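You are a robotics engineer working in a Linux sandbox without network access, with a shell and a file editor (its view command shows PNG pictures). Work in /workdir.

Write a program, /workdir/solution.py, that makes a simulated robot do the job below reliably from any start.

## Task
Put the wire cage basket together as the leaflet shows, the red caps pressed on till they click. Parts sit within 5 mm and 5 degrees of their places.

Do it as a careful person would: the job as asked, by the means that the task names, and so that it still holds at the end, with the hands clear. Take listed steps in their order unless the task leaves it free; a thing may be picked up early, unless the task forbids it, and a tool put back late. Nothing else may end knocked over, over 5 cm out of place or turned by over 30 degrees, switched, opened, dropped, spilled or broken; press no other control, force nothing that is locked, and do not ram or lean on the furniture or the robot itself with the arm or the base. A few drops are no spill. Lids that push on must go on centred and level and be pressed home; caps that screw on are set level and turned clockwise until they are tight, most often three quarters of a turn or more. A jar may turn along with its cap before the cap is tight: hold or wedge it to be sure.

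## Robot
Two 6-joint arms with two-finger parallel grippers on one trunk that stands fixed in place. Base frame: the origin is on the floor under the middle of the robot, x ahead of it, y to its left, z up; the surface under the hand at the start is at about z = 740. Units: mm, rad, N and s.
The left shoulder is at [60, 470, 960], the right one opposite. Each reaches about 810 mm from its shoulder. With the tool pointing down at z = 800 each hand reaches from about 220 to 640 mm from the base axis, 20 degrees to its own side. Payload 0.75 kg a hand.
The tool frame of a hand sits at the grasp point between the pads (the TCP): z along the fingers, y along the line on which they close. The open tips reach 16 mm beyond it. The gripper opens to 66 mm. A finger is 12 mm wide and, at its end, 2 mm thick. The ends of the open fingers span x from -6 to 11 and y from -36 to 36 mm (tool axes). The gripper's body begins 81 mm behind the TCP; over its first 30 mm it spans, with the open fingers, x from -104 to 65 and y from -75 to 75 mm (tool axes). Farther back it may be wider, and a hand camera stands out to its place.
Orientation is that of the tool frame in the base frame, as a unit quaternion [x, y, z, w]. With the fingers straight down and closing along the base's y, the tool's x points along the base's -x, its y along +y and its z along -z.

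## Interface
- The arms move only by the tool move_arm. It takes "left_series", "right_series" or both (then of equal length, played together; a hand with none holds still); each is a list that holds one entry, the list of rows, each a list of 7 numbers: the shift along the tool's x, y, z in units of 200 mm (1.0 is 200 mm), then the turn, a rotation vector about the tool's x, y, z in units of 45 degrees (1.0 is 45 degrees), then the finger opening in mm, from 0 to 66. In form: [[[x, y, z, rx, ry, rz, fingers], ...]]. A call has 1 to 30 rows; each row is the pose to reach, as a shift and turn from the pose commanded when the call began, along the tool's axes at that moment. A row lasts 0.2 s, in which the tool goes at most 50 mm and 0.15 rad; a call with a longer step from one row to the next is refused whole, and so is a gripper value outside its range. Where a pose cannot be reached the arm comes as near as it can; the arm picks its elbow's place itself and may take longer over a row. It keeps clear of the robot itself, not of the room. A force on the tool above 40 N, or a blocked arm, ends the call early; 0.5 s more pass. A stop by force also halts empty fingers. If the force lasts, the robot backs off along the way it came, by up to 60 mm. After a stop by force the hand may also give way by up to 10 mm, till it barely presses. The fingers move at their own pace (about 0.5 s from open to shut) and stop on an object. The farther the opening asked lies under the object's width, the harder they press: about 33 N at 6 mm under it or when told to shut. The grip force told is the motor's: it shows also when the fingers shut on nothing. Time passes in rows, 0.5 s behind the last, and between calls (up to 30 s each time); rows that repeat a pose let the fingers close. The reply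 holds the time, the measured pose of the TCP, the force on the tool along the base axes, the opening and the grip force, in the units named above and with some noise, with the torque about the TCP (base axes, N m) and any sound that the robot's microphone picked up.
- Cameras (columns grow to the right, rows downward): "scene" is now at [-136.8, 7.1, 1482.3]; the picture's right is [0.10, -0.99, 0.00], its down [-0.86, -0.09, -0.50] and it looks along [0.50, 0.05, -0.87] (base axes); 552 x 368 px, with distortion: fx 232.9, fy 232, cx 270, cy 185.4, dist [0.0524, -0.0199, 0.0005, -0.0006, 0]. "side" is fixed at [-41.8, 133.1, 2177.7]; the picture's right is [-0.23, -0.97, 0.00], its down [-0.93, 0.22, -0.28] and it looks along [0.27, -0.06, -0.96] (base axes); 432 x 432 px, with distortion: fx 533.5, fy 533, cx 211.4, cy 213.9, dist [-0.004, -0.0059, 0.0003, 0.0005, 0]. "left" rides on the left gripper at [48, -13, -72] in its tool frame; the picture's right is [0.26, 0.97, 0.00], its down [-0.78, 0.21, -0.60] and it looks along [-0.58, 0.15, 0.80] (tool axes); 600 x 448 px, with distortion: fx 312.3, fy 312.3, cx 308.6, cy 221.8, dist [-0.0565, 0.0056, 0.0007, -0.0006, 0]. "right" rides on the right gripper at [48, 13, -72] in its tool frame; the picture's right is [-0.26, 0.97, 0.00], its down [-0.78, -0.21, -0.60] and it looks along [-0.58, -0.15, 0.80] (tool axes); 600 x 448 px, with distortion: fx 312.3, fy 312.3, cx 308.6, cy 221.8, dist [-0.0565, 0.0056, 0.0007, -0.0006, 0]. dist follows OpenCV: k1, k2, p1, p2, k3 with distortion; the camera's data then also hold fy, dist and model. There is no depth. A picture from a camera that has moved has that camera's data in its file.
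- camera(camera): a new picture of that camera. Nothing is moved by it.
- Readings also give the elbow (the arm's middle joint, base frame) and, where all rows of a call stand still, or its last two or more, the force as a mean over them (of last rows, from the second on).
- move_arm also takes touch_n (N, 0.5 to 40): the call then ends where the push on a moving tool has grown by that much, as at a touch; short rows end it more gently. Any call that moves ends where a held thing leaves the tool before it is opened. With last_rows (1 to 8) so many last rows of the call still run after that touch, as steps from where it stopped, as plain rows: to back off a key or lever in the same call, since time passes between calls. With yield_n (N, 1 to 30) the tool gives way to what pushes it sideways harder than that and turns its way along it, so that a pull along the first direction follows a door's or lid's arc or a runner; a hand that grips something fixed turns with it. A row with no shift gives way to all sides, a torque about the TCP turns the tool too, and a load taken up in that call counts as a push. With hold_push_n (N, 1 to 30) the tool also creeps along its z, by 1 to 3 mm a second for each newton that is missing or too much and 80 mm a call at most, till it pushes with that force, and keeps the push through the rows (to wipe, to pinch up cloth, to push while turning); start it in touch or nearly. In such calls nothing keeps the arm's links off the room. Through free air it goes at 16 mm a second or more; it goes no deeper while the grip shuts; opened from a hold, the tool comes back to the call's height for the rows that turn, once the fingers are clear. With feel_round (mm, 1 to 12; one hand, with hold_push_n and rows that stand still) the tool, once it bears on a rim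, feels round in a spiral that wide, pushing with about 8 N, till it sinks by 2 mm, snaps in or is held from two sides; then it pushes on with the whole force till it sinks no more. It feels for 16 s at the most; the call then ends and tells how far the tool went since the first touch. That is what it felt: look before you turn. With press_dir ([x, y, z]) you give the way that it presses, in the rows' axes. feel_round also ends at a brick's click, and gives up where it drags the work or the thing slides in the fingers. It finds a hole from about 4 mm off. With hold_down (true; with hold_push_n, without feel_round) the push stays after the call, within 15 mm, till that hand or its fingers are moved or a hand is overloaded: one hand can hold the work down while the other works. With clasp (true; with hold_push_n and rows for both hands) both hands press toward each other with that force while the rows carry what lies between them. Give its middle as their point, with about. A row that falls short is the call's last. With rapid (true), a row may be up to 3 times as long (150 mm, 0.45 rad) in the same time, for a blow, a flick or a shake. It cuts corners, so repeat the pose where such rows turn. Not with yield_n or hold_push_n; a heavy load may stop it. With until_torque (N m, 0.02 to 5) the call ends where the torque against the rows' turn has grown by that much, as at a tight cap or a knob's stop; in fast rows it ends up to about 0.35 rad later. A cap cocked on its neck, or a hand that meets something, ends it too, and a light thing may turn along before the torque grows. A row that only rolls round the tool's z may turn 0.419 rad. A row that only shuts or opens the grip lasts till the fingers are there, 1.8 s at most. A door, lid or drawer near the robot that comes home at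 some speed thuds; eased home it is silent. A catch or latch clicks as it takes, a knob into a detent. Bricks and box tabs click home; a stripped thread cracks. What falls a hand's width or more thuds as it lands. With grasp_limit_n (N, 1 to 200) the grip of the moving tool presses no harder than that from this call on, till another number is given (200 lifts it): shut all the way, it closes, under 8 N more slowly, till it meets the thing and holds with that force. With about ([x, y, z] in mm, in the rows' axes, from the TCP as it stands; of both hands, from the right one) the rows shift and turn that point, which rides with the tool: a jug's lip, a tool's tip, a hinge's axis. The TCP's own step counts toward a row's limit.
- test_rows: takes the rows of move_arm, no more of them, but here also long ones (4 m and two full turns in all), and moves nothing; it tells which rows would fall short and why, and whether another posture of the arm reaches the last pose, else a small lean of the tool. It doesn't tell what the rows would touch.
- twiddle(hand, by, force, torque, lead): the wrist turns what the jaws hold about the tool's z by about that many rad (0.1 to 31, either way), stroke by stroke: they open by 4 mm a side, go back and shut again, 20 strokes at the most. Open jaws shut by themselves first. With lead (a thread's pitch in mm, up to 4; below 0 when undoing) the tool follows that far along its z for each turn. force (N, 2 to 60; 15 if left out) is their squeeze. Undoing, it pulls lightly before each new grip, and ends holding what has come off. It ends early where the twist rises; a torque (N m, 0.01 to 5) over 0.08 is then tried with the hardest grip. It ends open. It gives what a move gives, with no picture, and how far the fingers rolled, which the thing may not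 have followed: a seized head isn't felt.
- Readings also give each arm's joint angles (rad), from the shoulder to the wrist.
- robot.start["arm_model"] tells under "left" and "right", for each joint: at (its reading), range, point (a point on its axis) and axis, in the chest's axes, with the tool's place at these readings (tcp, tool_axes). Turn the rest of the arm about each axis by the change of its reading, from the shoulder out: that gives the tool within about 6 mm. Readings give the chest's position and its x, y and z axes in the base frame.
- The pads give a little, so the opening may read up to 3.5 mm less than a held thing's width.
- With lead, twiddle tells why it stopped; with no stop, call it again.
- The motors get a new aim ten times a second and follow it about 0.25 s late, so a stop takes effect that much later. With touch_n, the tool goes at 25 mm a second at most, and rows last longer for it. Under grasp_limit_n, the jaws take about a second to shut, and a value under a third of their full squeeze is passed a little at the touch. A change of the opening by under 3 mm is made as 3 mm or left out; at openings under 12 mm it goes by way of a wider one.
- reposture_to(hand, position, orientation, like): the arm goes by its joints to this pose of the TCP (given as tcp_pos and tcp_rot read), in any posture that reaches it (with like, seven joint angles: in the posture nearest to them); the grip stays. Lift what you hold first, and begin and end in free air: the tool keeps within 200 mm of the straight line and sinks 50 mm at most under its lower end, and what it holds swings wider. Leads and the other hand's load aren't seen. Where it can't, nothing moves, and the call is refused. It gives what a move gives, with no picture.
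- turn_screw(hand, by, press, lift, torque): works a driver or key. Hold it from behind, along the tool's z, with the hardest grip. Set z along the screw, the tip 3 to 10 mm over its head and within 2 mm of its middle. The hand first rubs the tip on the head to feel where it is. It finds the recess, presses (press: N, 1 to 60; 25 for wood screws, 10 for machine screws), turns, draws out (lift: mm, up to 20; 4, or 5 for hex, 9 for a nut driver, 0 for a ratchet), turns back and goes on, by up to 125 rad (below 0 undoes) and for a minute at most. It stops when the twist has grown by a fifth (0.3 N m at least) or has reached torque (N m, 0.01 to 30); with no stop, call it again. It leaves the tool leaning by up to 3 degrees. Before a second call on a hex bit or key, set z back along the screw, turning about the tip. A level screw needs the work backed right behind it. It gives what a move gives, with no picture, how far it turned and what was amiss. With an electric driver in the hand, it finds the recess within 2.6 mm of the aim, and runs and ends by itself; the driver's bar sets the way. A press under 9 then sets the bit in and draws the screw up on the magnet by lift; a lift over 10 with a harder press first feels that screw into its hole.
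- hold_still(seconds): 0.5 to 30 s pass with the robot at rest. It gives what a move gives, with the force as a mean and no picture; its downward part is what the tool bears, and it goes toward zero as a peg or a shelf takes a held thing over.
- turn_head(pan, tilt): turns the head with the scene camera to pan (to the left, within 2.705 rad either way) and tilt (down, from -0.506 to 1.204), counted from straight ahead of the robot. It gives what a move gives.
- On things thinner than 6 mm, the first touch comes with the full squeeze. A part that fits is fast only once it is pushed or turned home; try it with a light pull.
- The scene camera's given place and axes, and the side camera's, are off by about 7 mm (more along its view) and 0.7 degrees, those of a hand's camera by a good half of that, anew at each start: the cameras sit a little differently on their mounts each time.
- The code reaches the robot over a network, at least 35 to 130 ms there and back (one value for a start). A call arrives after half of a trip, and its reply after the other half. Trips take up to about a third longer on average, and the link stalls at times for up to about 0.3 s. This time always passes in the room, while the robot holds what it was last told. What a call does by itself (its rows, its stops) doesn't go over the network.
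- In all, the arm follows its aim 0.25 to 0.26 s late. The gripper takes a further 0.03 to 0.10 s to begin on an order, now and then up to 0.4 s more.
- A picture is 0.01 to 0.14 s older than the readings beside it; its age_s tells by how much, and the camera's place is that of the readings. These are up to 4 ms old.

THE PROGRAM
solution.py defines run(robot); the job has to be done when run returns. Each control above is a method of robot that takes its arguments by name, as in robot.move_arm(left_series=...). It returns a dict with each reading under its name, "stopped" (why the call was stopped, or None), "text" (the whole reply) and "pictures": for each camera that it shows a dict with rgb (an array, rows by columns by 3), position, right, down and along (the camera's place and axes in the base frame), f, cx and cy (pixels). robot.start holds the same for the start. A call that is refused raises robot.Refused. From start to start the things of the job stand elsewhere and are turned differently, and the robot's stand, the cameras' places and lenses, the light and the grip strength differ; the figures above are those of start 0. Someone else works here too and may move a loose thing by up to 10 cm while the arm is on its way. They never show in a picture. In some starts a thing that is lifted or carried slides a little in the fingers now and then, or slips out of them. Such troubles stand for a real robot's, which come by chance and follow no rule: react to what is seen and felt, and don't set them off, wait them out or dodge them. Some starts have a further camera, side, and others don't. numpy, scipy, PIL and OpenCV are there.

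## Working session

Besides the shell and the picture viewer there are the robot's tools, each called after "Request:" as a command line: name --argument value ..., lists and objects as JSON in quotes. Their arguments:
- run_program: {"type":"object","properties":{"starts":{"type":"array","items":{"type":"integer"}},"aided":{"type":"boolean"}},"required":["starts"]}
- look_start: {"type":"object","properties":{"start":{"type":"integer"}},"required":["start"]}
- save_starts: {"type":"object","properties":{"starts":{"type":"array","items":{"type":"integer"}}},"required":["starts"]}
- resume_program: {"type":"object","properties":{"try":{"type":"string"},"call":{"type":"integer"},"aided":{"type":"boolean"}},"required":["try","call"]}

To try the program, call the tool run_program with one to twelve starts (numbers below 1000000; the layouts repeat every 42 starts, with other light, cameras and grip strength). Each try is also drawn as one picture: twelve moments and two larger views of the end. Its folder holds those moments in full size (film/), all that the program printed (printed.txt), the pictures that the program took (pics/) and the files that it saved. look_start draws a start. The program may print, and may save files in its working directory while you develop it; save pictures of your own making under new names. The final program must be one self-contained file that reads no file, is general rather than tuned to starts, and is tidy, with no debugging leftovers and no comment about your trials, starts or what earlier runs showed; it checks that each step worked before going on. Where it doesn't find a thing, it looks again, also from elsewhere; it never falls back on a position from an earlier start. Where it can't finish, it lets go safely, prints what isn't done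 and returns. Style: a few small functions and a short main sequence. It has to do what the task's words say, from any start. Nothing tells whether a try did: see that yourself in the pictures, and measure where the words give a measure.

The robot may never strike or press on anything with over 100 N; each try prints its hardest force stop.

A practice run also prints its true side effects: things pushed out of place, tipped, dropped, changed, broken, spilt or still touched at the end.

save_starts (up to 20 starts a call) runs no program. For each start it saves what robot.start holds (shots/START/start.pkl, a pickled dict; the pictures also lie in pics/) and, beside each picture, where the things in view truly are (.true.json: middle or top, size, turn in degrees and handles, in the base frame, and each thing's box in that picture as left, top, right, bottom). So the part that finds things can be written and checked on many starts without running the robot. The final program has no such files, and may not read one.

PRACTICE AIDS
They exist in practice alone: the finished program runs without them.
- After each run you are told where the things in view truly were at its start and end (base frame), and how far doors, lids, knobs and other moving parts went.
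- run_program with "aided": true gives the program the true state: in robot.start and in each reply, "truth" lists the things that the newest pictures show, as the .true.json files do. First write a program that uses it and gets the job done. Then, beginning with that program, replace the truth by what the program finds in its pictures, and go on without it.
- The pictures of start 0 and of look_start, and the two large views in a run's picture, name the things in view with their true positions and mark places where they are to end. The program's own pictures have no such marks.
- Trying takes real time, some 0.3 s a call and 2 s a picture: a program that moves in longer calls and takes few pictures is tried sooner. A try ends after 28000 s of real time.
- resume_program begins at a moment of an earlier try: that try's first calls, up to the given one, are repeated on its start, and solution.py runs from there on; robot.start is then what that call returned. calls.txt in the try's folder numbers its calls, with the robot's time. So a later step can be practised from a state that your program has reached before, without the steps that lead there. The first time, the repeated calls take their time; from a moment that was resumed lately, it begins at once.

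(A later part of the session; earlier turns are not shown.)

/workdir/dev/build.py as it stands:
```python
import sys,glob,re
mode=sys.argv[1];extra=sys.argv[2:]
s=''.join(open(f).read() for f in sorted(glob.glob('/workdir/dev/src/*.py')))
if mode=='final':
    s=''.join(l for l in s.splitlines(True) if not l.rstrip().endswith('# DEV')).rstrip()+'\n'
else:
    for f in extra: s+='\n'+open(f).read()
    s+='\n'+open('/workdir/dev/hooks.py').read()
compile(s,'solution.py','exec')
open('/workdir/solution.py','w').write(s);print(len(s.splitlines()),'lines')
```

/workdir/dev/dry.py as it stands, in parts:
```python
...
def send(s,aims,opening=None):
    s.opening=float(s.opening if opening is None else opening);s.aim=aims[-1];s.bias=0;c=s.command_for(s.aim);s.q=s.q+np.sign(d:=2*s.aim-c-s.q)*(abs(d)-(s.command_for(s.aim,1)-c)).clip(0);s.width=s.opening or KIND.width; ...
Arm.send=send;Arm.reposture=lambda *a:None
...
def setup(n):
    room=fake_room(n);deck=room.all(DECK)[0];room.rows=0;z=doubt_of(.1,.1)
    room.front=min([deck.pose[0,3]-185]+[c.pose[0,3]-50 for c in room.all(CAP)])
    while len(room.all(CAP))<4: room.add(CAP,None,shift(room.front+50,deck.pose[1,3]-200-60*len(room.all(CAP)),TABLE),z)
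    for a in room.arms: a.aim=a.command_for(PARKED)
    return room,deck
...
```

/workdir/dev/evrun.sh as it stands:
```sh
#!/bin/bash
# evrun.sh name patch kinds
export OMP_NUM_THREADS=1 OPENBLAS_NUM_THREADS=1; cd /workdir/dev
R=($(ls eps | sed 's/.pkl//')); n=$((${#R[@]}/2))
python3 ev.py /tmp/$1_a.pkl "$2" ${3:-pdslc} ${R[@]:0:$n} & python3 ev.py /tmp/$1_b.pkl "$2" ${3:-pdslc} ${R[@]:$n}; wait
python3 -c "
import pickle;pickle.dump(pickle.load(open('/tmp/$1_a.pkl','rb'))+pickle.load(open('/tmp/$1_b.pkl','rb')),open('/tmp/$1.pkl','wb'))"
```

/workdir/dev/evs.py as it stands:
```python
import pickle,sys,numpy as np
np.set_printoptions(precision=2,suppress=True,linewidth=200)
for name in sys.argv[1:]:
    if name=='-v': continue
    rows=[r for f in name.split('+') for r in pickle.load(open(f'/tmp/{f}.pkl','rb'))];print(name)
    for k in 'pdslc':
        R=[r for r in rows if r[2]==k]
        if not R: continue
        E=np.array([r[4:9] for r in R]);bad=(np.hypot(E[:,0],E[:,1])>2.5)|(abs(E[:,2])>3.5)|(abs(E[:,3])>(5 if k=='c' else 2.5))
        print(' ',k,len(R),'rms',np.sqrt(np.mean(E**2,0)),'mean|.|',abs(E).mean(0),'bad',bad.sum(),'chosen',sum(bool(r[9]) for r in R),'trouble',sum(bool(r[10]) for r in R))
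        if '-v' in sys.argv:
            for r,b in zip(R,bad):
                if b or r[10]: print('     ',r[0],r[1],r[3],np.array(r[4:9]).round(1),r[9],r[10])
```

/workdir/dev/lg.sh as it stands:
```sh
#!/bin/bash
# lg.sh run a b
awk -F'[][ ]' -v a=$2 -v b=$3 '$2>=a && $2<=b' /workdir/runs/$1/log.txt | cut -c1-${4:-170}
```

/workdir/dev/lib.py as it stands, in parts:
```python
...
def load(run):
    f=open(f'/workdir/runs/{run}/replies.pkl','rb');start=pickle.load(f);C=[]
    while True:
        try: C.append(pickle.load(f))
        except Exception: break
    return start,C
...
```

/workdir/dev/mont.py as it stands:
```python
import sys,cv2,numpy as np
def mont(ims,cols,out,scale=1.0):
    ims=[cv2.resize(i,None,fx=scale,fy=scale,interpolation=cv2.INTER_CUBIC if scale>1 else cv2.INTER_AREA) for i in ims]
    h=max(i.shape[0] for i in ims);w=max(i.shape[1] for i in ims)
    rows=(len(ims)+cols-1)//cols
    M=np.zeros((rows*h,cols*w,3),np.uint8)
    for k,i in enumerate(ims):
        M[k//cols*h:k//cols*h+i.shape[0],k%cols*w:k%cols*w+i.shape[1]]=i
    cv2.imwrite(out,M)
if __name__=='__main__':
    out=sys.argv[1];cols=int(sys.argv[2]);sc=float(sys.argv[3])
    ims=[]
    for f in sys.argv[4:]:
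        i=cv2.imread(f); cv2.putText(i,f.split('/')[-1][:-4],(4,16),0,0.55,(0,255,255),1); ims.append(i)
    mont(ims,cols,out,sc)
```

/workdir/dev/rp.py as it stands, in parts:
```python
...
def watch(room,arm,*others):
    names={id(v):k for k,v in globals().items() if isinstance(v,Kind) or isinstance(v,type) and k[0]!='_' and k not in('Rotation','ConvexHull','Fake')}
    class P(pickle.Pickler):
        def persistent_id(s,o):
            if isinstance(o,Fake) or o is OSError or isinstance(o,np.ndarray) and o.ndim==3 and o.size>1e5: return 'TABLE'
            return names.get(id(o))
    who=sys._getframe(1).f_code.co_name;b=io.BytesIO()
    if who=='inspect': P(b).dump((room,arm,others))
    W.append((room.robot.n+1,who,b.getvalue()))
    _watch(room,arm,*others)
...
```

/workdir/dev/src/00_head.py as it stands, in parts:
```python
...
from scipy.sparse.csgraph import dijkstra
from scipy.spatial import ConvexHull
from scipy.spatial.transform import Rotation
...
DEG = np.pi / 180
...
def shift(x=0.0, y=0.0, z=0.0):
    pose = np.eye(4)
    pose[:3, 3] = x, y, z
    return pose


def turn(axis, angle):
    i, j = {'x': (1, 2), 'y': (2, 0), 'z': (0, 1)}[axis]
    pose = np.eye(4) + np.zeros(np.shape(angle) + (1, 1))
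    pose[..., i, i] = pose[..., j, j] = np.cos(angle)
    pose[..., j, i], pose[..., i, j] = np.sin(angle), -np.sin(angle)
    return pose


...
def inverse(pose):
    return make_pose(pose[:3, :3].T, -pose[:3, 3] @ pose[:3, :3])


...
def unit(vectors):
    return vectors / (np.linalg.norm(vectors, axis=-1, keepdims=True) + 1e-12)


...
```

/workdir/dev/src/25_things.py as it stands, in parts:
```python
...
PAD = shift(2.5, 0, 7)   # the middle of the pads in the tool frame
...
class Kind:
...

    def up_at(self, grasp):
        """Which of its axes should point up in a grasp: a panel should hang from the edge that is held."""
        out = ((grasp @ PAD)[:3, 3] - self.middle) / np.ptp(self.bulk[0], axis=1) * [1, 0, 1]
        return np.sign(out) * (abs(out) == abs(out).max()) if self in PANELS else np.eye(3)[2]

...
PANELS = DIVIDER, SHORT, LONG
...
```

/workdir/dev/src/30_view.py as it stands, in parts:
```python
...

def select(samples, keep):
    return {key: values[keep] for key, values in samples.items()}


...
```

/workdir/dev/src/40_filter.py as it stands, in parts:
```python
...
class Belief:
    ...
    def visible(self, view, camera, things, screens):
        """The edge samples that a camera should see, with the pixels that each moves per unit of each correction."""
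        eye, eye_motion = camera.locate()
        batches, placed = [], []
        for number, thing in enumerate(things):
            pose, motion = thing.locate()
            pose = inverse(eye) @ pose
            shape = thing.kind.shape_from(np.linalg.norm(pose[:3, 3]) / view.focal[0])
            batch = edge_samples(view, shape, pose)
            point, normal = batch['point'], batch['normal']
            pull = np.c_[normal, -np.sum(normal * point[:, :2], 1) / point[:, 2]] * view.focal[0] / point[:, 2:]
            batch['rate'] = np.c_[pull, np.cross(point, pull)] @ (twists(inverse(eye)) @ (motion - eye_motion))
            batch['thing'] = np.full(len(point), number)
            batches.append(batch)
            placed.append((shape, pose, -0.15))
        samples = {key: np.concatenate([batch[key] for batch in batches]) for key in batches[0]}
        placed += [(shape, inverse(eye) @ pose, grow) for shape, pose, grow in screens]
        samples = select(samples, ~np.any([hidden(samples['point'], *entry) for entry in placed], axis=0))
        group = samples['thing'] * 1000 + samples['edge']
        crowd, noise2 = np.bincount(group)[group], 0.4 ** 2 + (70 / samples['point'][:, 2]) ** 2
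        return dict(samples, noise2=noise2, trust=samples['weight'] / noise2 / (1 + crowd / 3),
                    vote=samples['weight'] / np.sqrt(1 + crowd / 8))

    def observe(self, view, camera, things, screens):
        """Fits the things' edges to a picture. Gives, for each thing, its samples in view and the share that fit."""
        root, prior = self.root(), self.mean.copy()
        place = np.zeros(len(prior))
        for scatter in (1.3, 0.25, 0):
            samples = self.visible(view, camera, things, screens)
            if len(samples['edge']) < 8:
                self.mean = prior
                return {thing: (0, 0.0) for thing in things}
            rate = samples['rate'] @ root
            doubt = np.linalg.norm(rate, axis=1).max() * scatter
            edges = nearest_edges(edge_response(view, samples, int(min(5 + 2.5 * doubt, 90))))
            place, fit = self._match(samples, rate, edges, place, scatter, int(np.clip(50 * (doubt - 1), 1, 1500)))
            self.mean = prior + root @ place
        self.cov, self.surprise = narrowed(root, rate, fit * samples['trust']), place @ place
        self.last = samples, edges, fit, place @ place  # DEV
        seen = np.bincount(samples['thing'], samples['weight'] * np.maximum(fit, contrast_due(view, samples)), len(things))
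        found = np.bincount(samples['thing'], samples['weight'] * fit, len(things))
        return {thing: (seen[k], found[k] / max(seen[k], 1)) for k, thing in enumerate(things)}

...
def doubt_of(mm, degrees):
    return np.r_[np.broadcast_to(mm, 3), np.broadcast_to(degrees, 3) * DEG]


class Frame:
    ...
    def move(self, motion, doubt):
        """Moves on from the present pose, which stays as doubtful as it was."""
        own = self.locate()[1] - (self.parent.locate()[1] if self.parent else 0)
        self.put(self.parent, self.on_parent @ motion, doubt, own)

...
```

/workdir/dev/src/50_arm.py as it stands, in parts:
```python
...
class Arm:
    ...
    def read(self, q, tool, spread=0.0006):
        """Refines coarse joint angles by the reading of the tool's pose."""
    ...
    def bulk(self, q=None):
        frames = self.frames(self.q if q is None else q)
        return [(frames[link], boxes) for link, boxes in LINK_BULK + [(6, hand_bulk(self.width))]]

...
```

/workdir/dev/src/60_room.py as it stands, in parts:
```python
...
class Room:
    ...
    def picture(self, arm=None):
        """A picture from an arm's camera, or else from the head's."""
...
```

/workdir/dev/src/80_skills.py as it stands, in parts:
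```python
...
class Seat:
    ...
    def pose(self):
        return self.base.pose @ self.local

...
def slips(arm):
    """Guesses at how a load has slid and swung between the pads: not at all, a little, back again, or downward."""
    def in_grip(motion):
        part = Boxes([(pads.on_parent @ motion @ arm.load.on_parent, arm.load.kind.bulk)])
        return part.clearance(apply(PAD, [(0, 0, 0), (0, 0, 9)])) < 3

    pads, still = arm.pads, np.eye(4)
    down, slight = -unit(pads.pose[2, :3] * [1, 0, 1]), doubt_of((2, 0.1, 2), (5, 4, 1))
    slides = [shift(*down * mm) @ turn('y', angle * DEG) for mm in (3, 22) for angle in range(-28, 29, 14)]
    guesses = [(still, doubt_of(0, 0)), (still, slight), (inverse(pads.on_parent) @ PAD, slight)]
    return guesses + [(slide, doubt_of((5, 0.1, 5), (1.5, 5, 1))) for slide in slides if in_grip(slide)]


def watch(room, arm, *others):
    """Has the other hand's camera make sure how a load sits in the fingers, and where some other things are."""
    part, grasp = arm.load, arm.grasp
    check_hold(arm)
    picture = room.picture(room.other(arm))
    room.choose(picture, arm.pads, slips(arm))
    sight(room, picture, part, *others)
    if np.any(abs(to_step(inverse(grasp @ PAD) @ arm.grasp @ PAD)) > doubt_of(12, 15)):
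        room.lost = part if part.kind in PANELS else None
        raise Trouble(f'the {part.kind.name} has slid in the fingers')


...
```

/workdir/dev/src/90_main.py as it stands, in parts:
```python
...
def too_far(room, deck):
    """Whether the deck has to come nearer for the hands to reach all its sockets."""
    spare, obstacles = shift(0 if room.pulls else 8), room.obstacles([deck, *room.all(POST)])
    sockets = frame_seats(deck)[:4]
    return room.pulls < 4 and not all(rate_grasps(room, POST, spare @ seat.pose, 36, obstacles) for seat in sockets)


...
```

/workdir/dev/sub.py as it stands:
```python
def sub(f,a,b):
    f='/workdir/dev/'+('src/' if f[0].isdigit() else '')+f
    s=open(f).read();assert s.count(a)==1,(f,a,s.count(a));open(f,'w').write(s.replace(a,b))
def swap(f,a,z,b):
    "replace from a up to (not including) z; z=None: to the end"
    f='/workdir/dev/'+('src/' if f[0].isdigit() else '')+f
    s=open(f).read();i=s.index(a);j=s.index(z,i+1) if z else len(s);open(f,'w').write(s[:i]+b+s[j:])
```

```bash
cd /workdir/dev; export OMP_NUM_THREADS=1 OPENBLAS_NUM_THREADS=1; PYTHONPATH=. python3 - <<'E'
from sub import *
sub('00_head.py',"import ConvexHull","import ConvexHull, KDTree")
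sub('30_view.py',"def select(samples, keep):",'''def overlap(samples):
    """For each sample, how many would be drawn to the same spot of an edge in the picture."""
    pixel, normal, weight = samples['pixel'], samples['normal'], samples['weight']
    pairs = KDTree(pixel).query_pairs(3.7, output_type='ndarray')
    a, b = np.r_[pairs, pairs[:, ::-1]].T
    same = (abs(np.sum((pixel[a] - pixel[b]) * normal[a], 1)) < 2) & (abs(np.sum(normal[a] * normal[b], 1)) > 0.98)
    return np.maximum(1, weight + np.bincount(a, same * weight[b], len(weight)))


def select(samples, keep):''')
swap('40_filter.py',"        group = samples['thing'] * 1000","    def observe",'''        group, shared = samples['thing'] * 1000 + samples['edge'], overlap(samples)
        crowd, weight = np.bincount(group)[group], samples['weight'] / shared
        noise2 = 0.4 ** 2 + (70 / samples['point'][:, 2]) ** 2
        return dict(samples, weight=weight, noise2=noise2, trust=weight / shared / noise2 / (1 + crowd / 3),
                    vote=weight / np.sqrt(1 + crowd / 8))

''')
E
sed -i "s/not in('Rotation','ConvexHull'/not in('Rotation','KDTree','ConvexHull'/" hooks.py rp.py
time bash evrun.sh ov '' p; python3 evs.py -v ov
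```

```text
ov
  p 331 rms [0.83 0.7  0.69 0.52 0.77] mean|.| [0.64 0.56 0.53 0.4  0.5 ] bad 2 chosen 4 trouble 0
      021_start38 173 line_up [-2.3 -0.5 -0.7 -4.  -2.2] [] 
      022_start101 51 inspect [ 2.1 -1.7  0.4 -0.2 -0.8] [] 
real	4m37.803s
user	8m35.665s
sys	0m6.744s
```

```bash
cd /workdir/dev; export OMP_NUM_THREADS=1 OPENBLAS_NUM_THREADS=1; grep -n "def overlap" src/30_view.py; grep -n "def too_far" src/90_main.py; PYTHONPATH=. python3 - <<'E'
from sub import *
swap('80_skills.py',"    pads, still = arm.pads, np.eye(4)","def watch",'''    pads, still, swing = arm.pads, np.eye(4), 5 if arm.load.kind in PANELS else 1
    down, slight = -unit(pads.pose[2, :3] * [1, 0, 1]), doubt_of((2, 0.1, 2), (swing, 4, 1))
    slides = [shift(*down * mm) @ turn('y', angle * DEG) for mm in (3, 22) for angle in range(-28, 29, 14)]
    guesses = [(still, doubt_of(0, 0)), (still, slight), (inverse(pads.on_parent) @ PAD, slight)]
    return guesses + [(slide, doubt_of((5, 0.1, 5), (0.3 * swing, 5, 1))) for slide in slides if in_grip(slide)]


''')
E
time bash evrun.sh ov2 '' pc; python3 evs.py -v ov2
```

```text
67:def overlap(samples):
41:def too_far(room, deck):
ov2
  p 331 rms [0.83 0.7  0.68 0.44 0.73] mean|.| [0.64 0.56 0.53 0.38 0.48] bad 1 chosen 3 trouble 0
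      022_start101 51 inspect [ 2.1 -1.7  0.4 -0.2 -0.8] [] 
  c 277 rms [0.58 0.71 0.81 1.46 0.  ] mean|.| [0.45 0.57 0.67 1.08 0.  ] bad 3 chosen 4 trouble 0
      021_start102 478 line_up [-0.5  0.   1.1  8.2  0. ] [6] 
      021_start102 480 line_up [-0.9  0.4  0.5  5.5  0. ] [] 
      021_start105 495 inspect [ 1.1  2.6 -0.3 -0.4 -0. ] [] 
real	7m11.065s
user	13m43.411s
sys	0m5.979s
```

```bash
cd /workdir/dev; (bash evrun.sh ov3 '' dsl > /tmp/ov3.txt 2>&1 &); for d in ../runs/01[5679]_* ../runs/02*; do grep -hE "DROP|has slid|slipped" $d/log.txt | head -2 | cut -c1-130 | sed "s|^|$(basename $d) |"; done; ls -d ../runs/01[5679]_* ../runs/02* | wc -l
```

```text
016_start0 [297 539s] TROUBLE the short panel has slid in the fingers
016_start0 [301 563s] TROUBLE the short panel has slid in the fingers
016_start10 [265 476s] TROUBLE the short panel has slid in the fingers
016_start10 [269 495s] TROUBLE the short panel has slid in the fingers
016_start14 [256 444s] DROP short panel [495.8 369.1 769.6] est-true [ 0.3  3.4 18. ] yaw -92.0 tilt 0
016_start3 [271 502s] TROUBLE the short panel has slid in the fingers
016_start3 [356 658s] TROUBLE the long panel has slid in the fingers
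016_start36 [415 780s] TROUBLE the short panel has slid in the fingers
016_start36 [419 797s] TROUBLE the short panel has slid in the fingers
016_start9 [288 513s] TROUBLE the short panel has slid in the fingers
016_start9 [292 532s] TROUBLE the short panel has slid in the fingers
017_start17 [216 385s] TROUBLE the divider has slid in the fingers
017_start17 [263 469s] TROUBLE the short panel has slid in the fingers
017_start33 [363 706s] TROUBLE the long panel has slid in the fingers
017_start33 [369 735s] TROUBLE the long panel has slid in the fingers
017_start38 [48 93s] TROUBLE the post has slipped out of the right hand
017_start38 [48 93s] DROP post [ 518.  -297.5  794. ] est-true [ 2.1 -4.8 29.5] yaw -84.0 tilt 0
017_start39 [396 727s] TROUBLE the long panel has slid in the fingers
019_start19 [385 673s] TROUBLE the long panel has slipped out of the left hand
019_start19 [385 673s] DROP long panel [578.7 -14.4 771.3] est-true [-46.6 -58.  -17.3] yaw -39.0 tilt 77
019_start28 [123 222s] TROUBLE the post has slid in the fingers
019_start33 [207 377s] DROP divider [ 487.7 -108.5  828.7] est-true [-8.2 -5.7 56.7] yaw 179.0 tilt 3
019_start33 [397 780s] TROUBLE the long panel has slid in the fingers
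020_start10 [315 656s] TROUBLE the short panel has slid in the fingers
020_start11 [516 1106s] TROUBLE the cap has slid in the fingers
020_start11 [556 1192s] TROUBLE the cap has slid in the fingers
021_start102 [208 400s] TROUBLE the divider has slid in the fingers
021_start11 [197 394s] DROP divider [324.9 253.4 779.8] est-true [ -2.5 -12.6  27.3] yaw -87.0 tilt 1
021_start11 [519 1242s] DROP divider [435.4 -71.5 867.7] est-true [ -4.  -27.3 119. ] yaw -1.0 tilt 90
021_start38 [84 165s] DROP post [418.9 -66.5 885.6] est-true [  5.1   4.8 113.1] yaw -57.0 tilt 1
022_start101 [356 702s] TROUBLE the long panel has slid in the fingers
022_start101 [372 744s] TROUBLE the long panel has slid in the fingers
68
```

```bash
cd /workdir/dev; sleep 520; python3 evs.py -v ov3; cat /tmp/ov3.txt
```

```text
ov3
  d 97 rms [0.47 0.69 0.74 0.51 0.43] mean|.| [0.36 0.57 0.62 0.44 0.33] bad 0 chosen 1 trouble 1
      021_start102 208 inspect [-0.4 -0.2 -0.5 -1.3  0. ] [10] the divider has slid in the fingers
  s 193 rms [0.79 0.63 0.49 0.35 0.44] mean|.| [0.66 0.52 0.4  0.3  0.36] bad 0 chosen 0 trouble 0
  l 194 rms [0.75 0.79 0.5  0.56 0.45] mean|.| [0.58 0.62 0.42 0.38 0.36] bad 2 chosen 3 trouble 2
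      021_start115 415 lead_in [4.6 1.6 0.2 5.1 0.2] [2] 
      022_start101 356 inspect [ 1.4  1.3 -0.   0.3  0.3] [7] the long panel has slid in the fingers
      022_start101 372 inspect [ 0.4  0.3  0.  -0.   0.3] [] the long panel has slid in the fingers
      022_start129 359 lead_in [ 0.5  3.  -1.1  0.7  0.1] [] 
```

```bash
cd /workdir/dev; export OMP_NUM_THREADS=1 OPENBLAS_NUM_THREADS=1; cat > t14.py <<'E'
__name__='x'
exec(open('/workdir/dev/dry.py').read())
for n in range(40):
    room,deck=setup(n);k=0
    while too_far(room,deck): deck.move(shift(*np.array([-28,0,0])@deck.pose[:3,:2]),doubt_of(0,0));room.pulls+=1
    if room.pulls: print(n,room.pulls)
E
python3 t14.py; python3 dry.py 2
```

```text
2 1
2 [the right hand missed the deck]KeyError() | 12s cpu0
```

```bash
cd /workdir/dev; export OMP_NUM_THREADS=1 OPENBLAS_NUM_THREADS=1; sed -i 's/s.opening or KIND.width/s.opening or s.span/' dry.py; (python3 dry.py 2 > /tmp/d2.txt &); bash lg.sh 021_start115 394 422 200 | grep -v lower; python3 - <<'E'
import pickle,numpy as np
for n in ('base','ov3'):
    for r in pickle.load(open(f'/tmp/{n}.pkl','rb')):
        if r[0]=='021_start115' and 390<r[1]<420 or r[2]=='l' and r[9]: print(n,r[0],r[1],np.round(r[4:9],1),r[9])
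E
python3 mont.py /tmp/m.png 1 1.5 ../runs/021_start115/o0415.jpg
```

```text
[394 790s]   look right m20 de0:97/82 ra1:29/76 le3:106/78 di4:46/69 sh5:107/72 sh6:72/63 lo7:155/72 lo8:295/73(d7) po9:118/64 po10:91/47 po11:126/62 po12:107/64
[395 790s]   look left m16 de0:164/82 le3:41/81 di4:42/85 sh6:64/83 lo7:169/85 lo8:92/67 po10:44/72 po12:95/67
[397 799s]   look right m5 de0:100/83 ra1:29/76 le3:107/73 di4:46/60 sh5:103/68 sh6:67/66 lo7:159/76 lo8:304/73 po9:117/60 po10:91/49 po11:130/60 po12:110/60
[397 799s] hover [  0.9  -0.2 137.6  -0.1   0.2   0.2] est-true [1.6 0.1 0.2] yaw -83.0 tilt 0
[400 807s]   look right m8 de0:107/84 ra1:29/76 le3:107/73 di4:46/55 sh5:104/71 sh6:66/67 lo7:148/83 lo8:314/77 po9:117/64 po10:91/57 po11:132/55 po12:116/56
[400 807s] hover [ -0.1   0.8 129.8   0.5  -0.2   0.1] est-true [1.5 0.7 0.5] yaw -83.0 tilt 1
[403 817s]   look right m3 de0:81/86 ra1:29/75 le3:97/61 di4:42/49 sh5:101/74 sh6:59/67 lo7:158/74 lo8:320/76 po9:117/60 po10:91/45 po11:133/59 po12:116/55
[403 817s] entered [  0.9  -0.6 118.    0.6  -0.8   0.2] est-true [0.8 0.3 0.7] yaw -83.0 tilt 1
[407 829s]   look right m3 de0:100/83 ra1:26/66 le3:88/69 di4:45/58 sh5:103/69 sh6:62/67 lo7:162/75 lo8:267/76 po9:117/62 po10:91/49 po11:134/62 po12:116/57
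[407 829s] entered [  0.4   0.9 102.1   0.4  -0.6  -0.4] est-true [1.2 0.8 0.7] yaw -83.0 tilt 1
[415 847s]   look right m16 de0:95/82 ra1:24/77 le3:86/83 di4:24/86 sh5:28/88 sh6:65/72 lo7:150/75 lo8:83/73 po10:91/50 po11:120/77 po12:121/62
[415 847s] entered [ 0.6 -1.9  1.2 -0.6 -0.1 -0.2] est-true [1.8 1.9 0.9] yaw -83.0 tilt 0
[416 853s]   press 3 est-true [1.5 0.8 1.3] yaw -83.0 tilt 0
[420 858s]   look right m6 de0:76/80 ra1:27/76 le3:97/80 di4:26/84 sh5:82/73 sh6:62/72 lo7:158/75 lo8:91/72 po9:87/66 po10:91/50 po11:136/75 po12:124/64
[420 858s] placed [ 0.  -0.5 -0.8  0.3  0.6 -0.4] est-true [ 1.4  2.1 -0.1] yaw -83.0 tilt 1
base 021_start115 394 [ 0.4 -0.6  0.8 -0.6  0.2] []
base 021_start115 397 [ 0.7 -0.4  0.2  0.2  0.1] []
base 021_start115 400 [ 0.6  0.2  0.4 -0.4 -0.1] []
base 021_start115 403 [-0.1 -0.2  0.6  0.   0.1] []
base 021_start115 407 [ 0.3  0.3  0.6 -0.3 -0.5] []
base 021_start115 415 [ 0.9  1.2  0.8  0.5 -0.4] []
base 022_start101 356 [ 1.6  1.5 -0.1  0.3  0.4] [7]
ov3 021_start102 421 [ 0.6 -0.  -0.   1.2  0.3] [4]
ov3 021_start115 394 [ 0.4 -0.6  0.8 -0.6  0.2] []
ov3 021_start115 397 [ 0.7 -0.4 -0.   0.2  0.1] []
ov3 021_start115 400 [ 0.6  0.2  0.4 -0.5 -0. ] []
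ov3 021_start115 403 [-0.  -0.2  0.3 -0.   0.1] []
ov3 021_start115 407 [ 0.4  0.3  0.6 -0.3 -0.5] []
ov3 021_start115 415 [4.6 1.6 0.2 5.1 0.2] [2]
ov3 022_start101 356 [ 1.4  1.3 -0.   0.3  0.3] [7]
```

View /tmp/m.png

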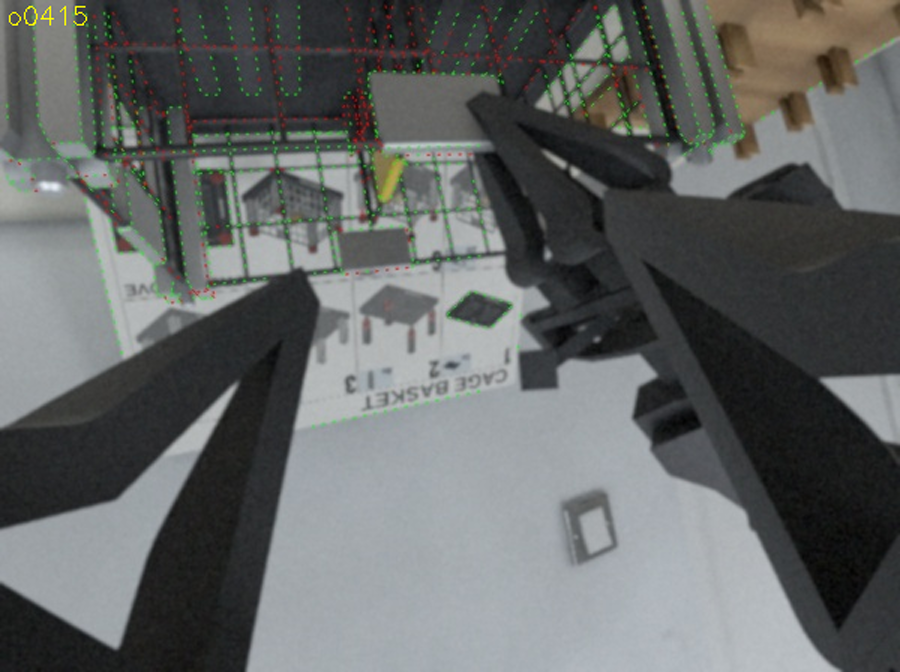

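```bash
cd /workdir/dev; export OMP_NUM_THREADS=1 OPENBLAS_NUM_THREADS=1; PYTHONPATH=. python3 - <<'E'
from sub import *
sub('80_skills.py',"5 if arm.load.kind in PANELS else 1","5 if arm.load.kind.is_wire_at(arm.grasp) else 1")
sub('25_things.py',"    def up_at(self, grasp):",'''    def is_wire_at(self, grasp):
        return self in PANELS and np.linalg.norm((grasp @ PAD)[:3, 3] - (0, 0, self.bulk[0, 2, 1])) > 32

    def up_at(self, grasp):''')
E
sleep 45; cat /tmp/d2.txt; python3 ev.py /tmp/x.pkl '' dl 021_start115 021_start102 022_start101; python3 evs.py -v x; python3 build.py dev
```

```text
2 <<<< p7^ p1 p0(t6) p0 d4 s15H s1 l3 l9w c9 c10 c9 c11 | 699s cpu59
x
  d 19 rms [0.47 0.63 0.58 0.59 0.52] mean|.| [0.37 0.52 0.49 0.5  0.41] bad 0 chosen 1 trouble 1
      021_start102 208 inspect [-0.4 -0.2 -0.5 -1.4 -0. ] [10] the divider has slid in the fingers
  l 38 rms [0.59 0.74 0.52 0.4  0.43] mean|.| [0.48 0.61 0.44 0.36 0.36] bad 0 chosen 1 trouble 2
      022_start101 356 inspect [ 1.4  1.3 -0.   0.3  0.3] [7] the long panel has slid in the fingers
      022_start101 372 inspect [ 0.4  0.3  0.  -0.   0.3] [] the long panel has slid in the fingers
1983 lines
```

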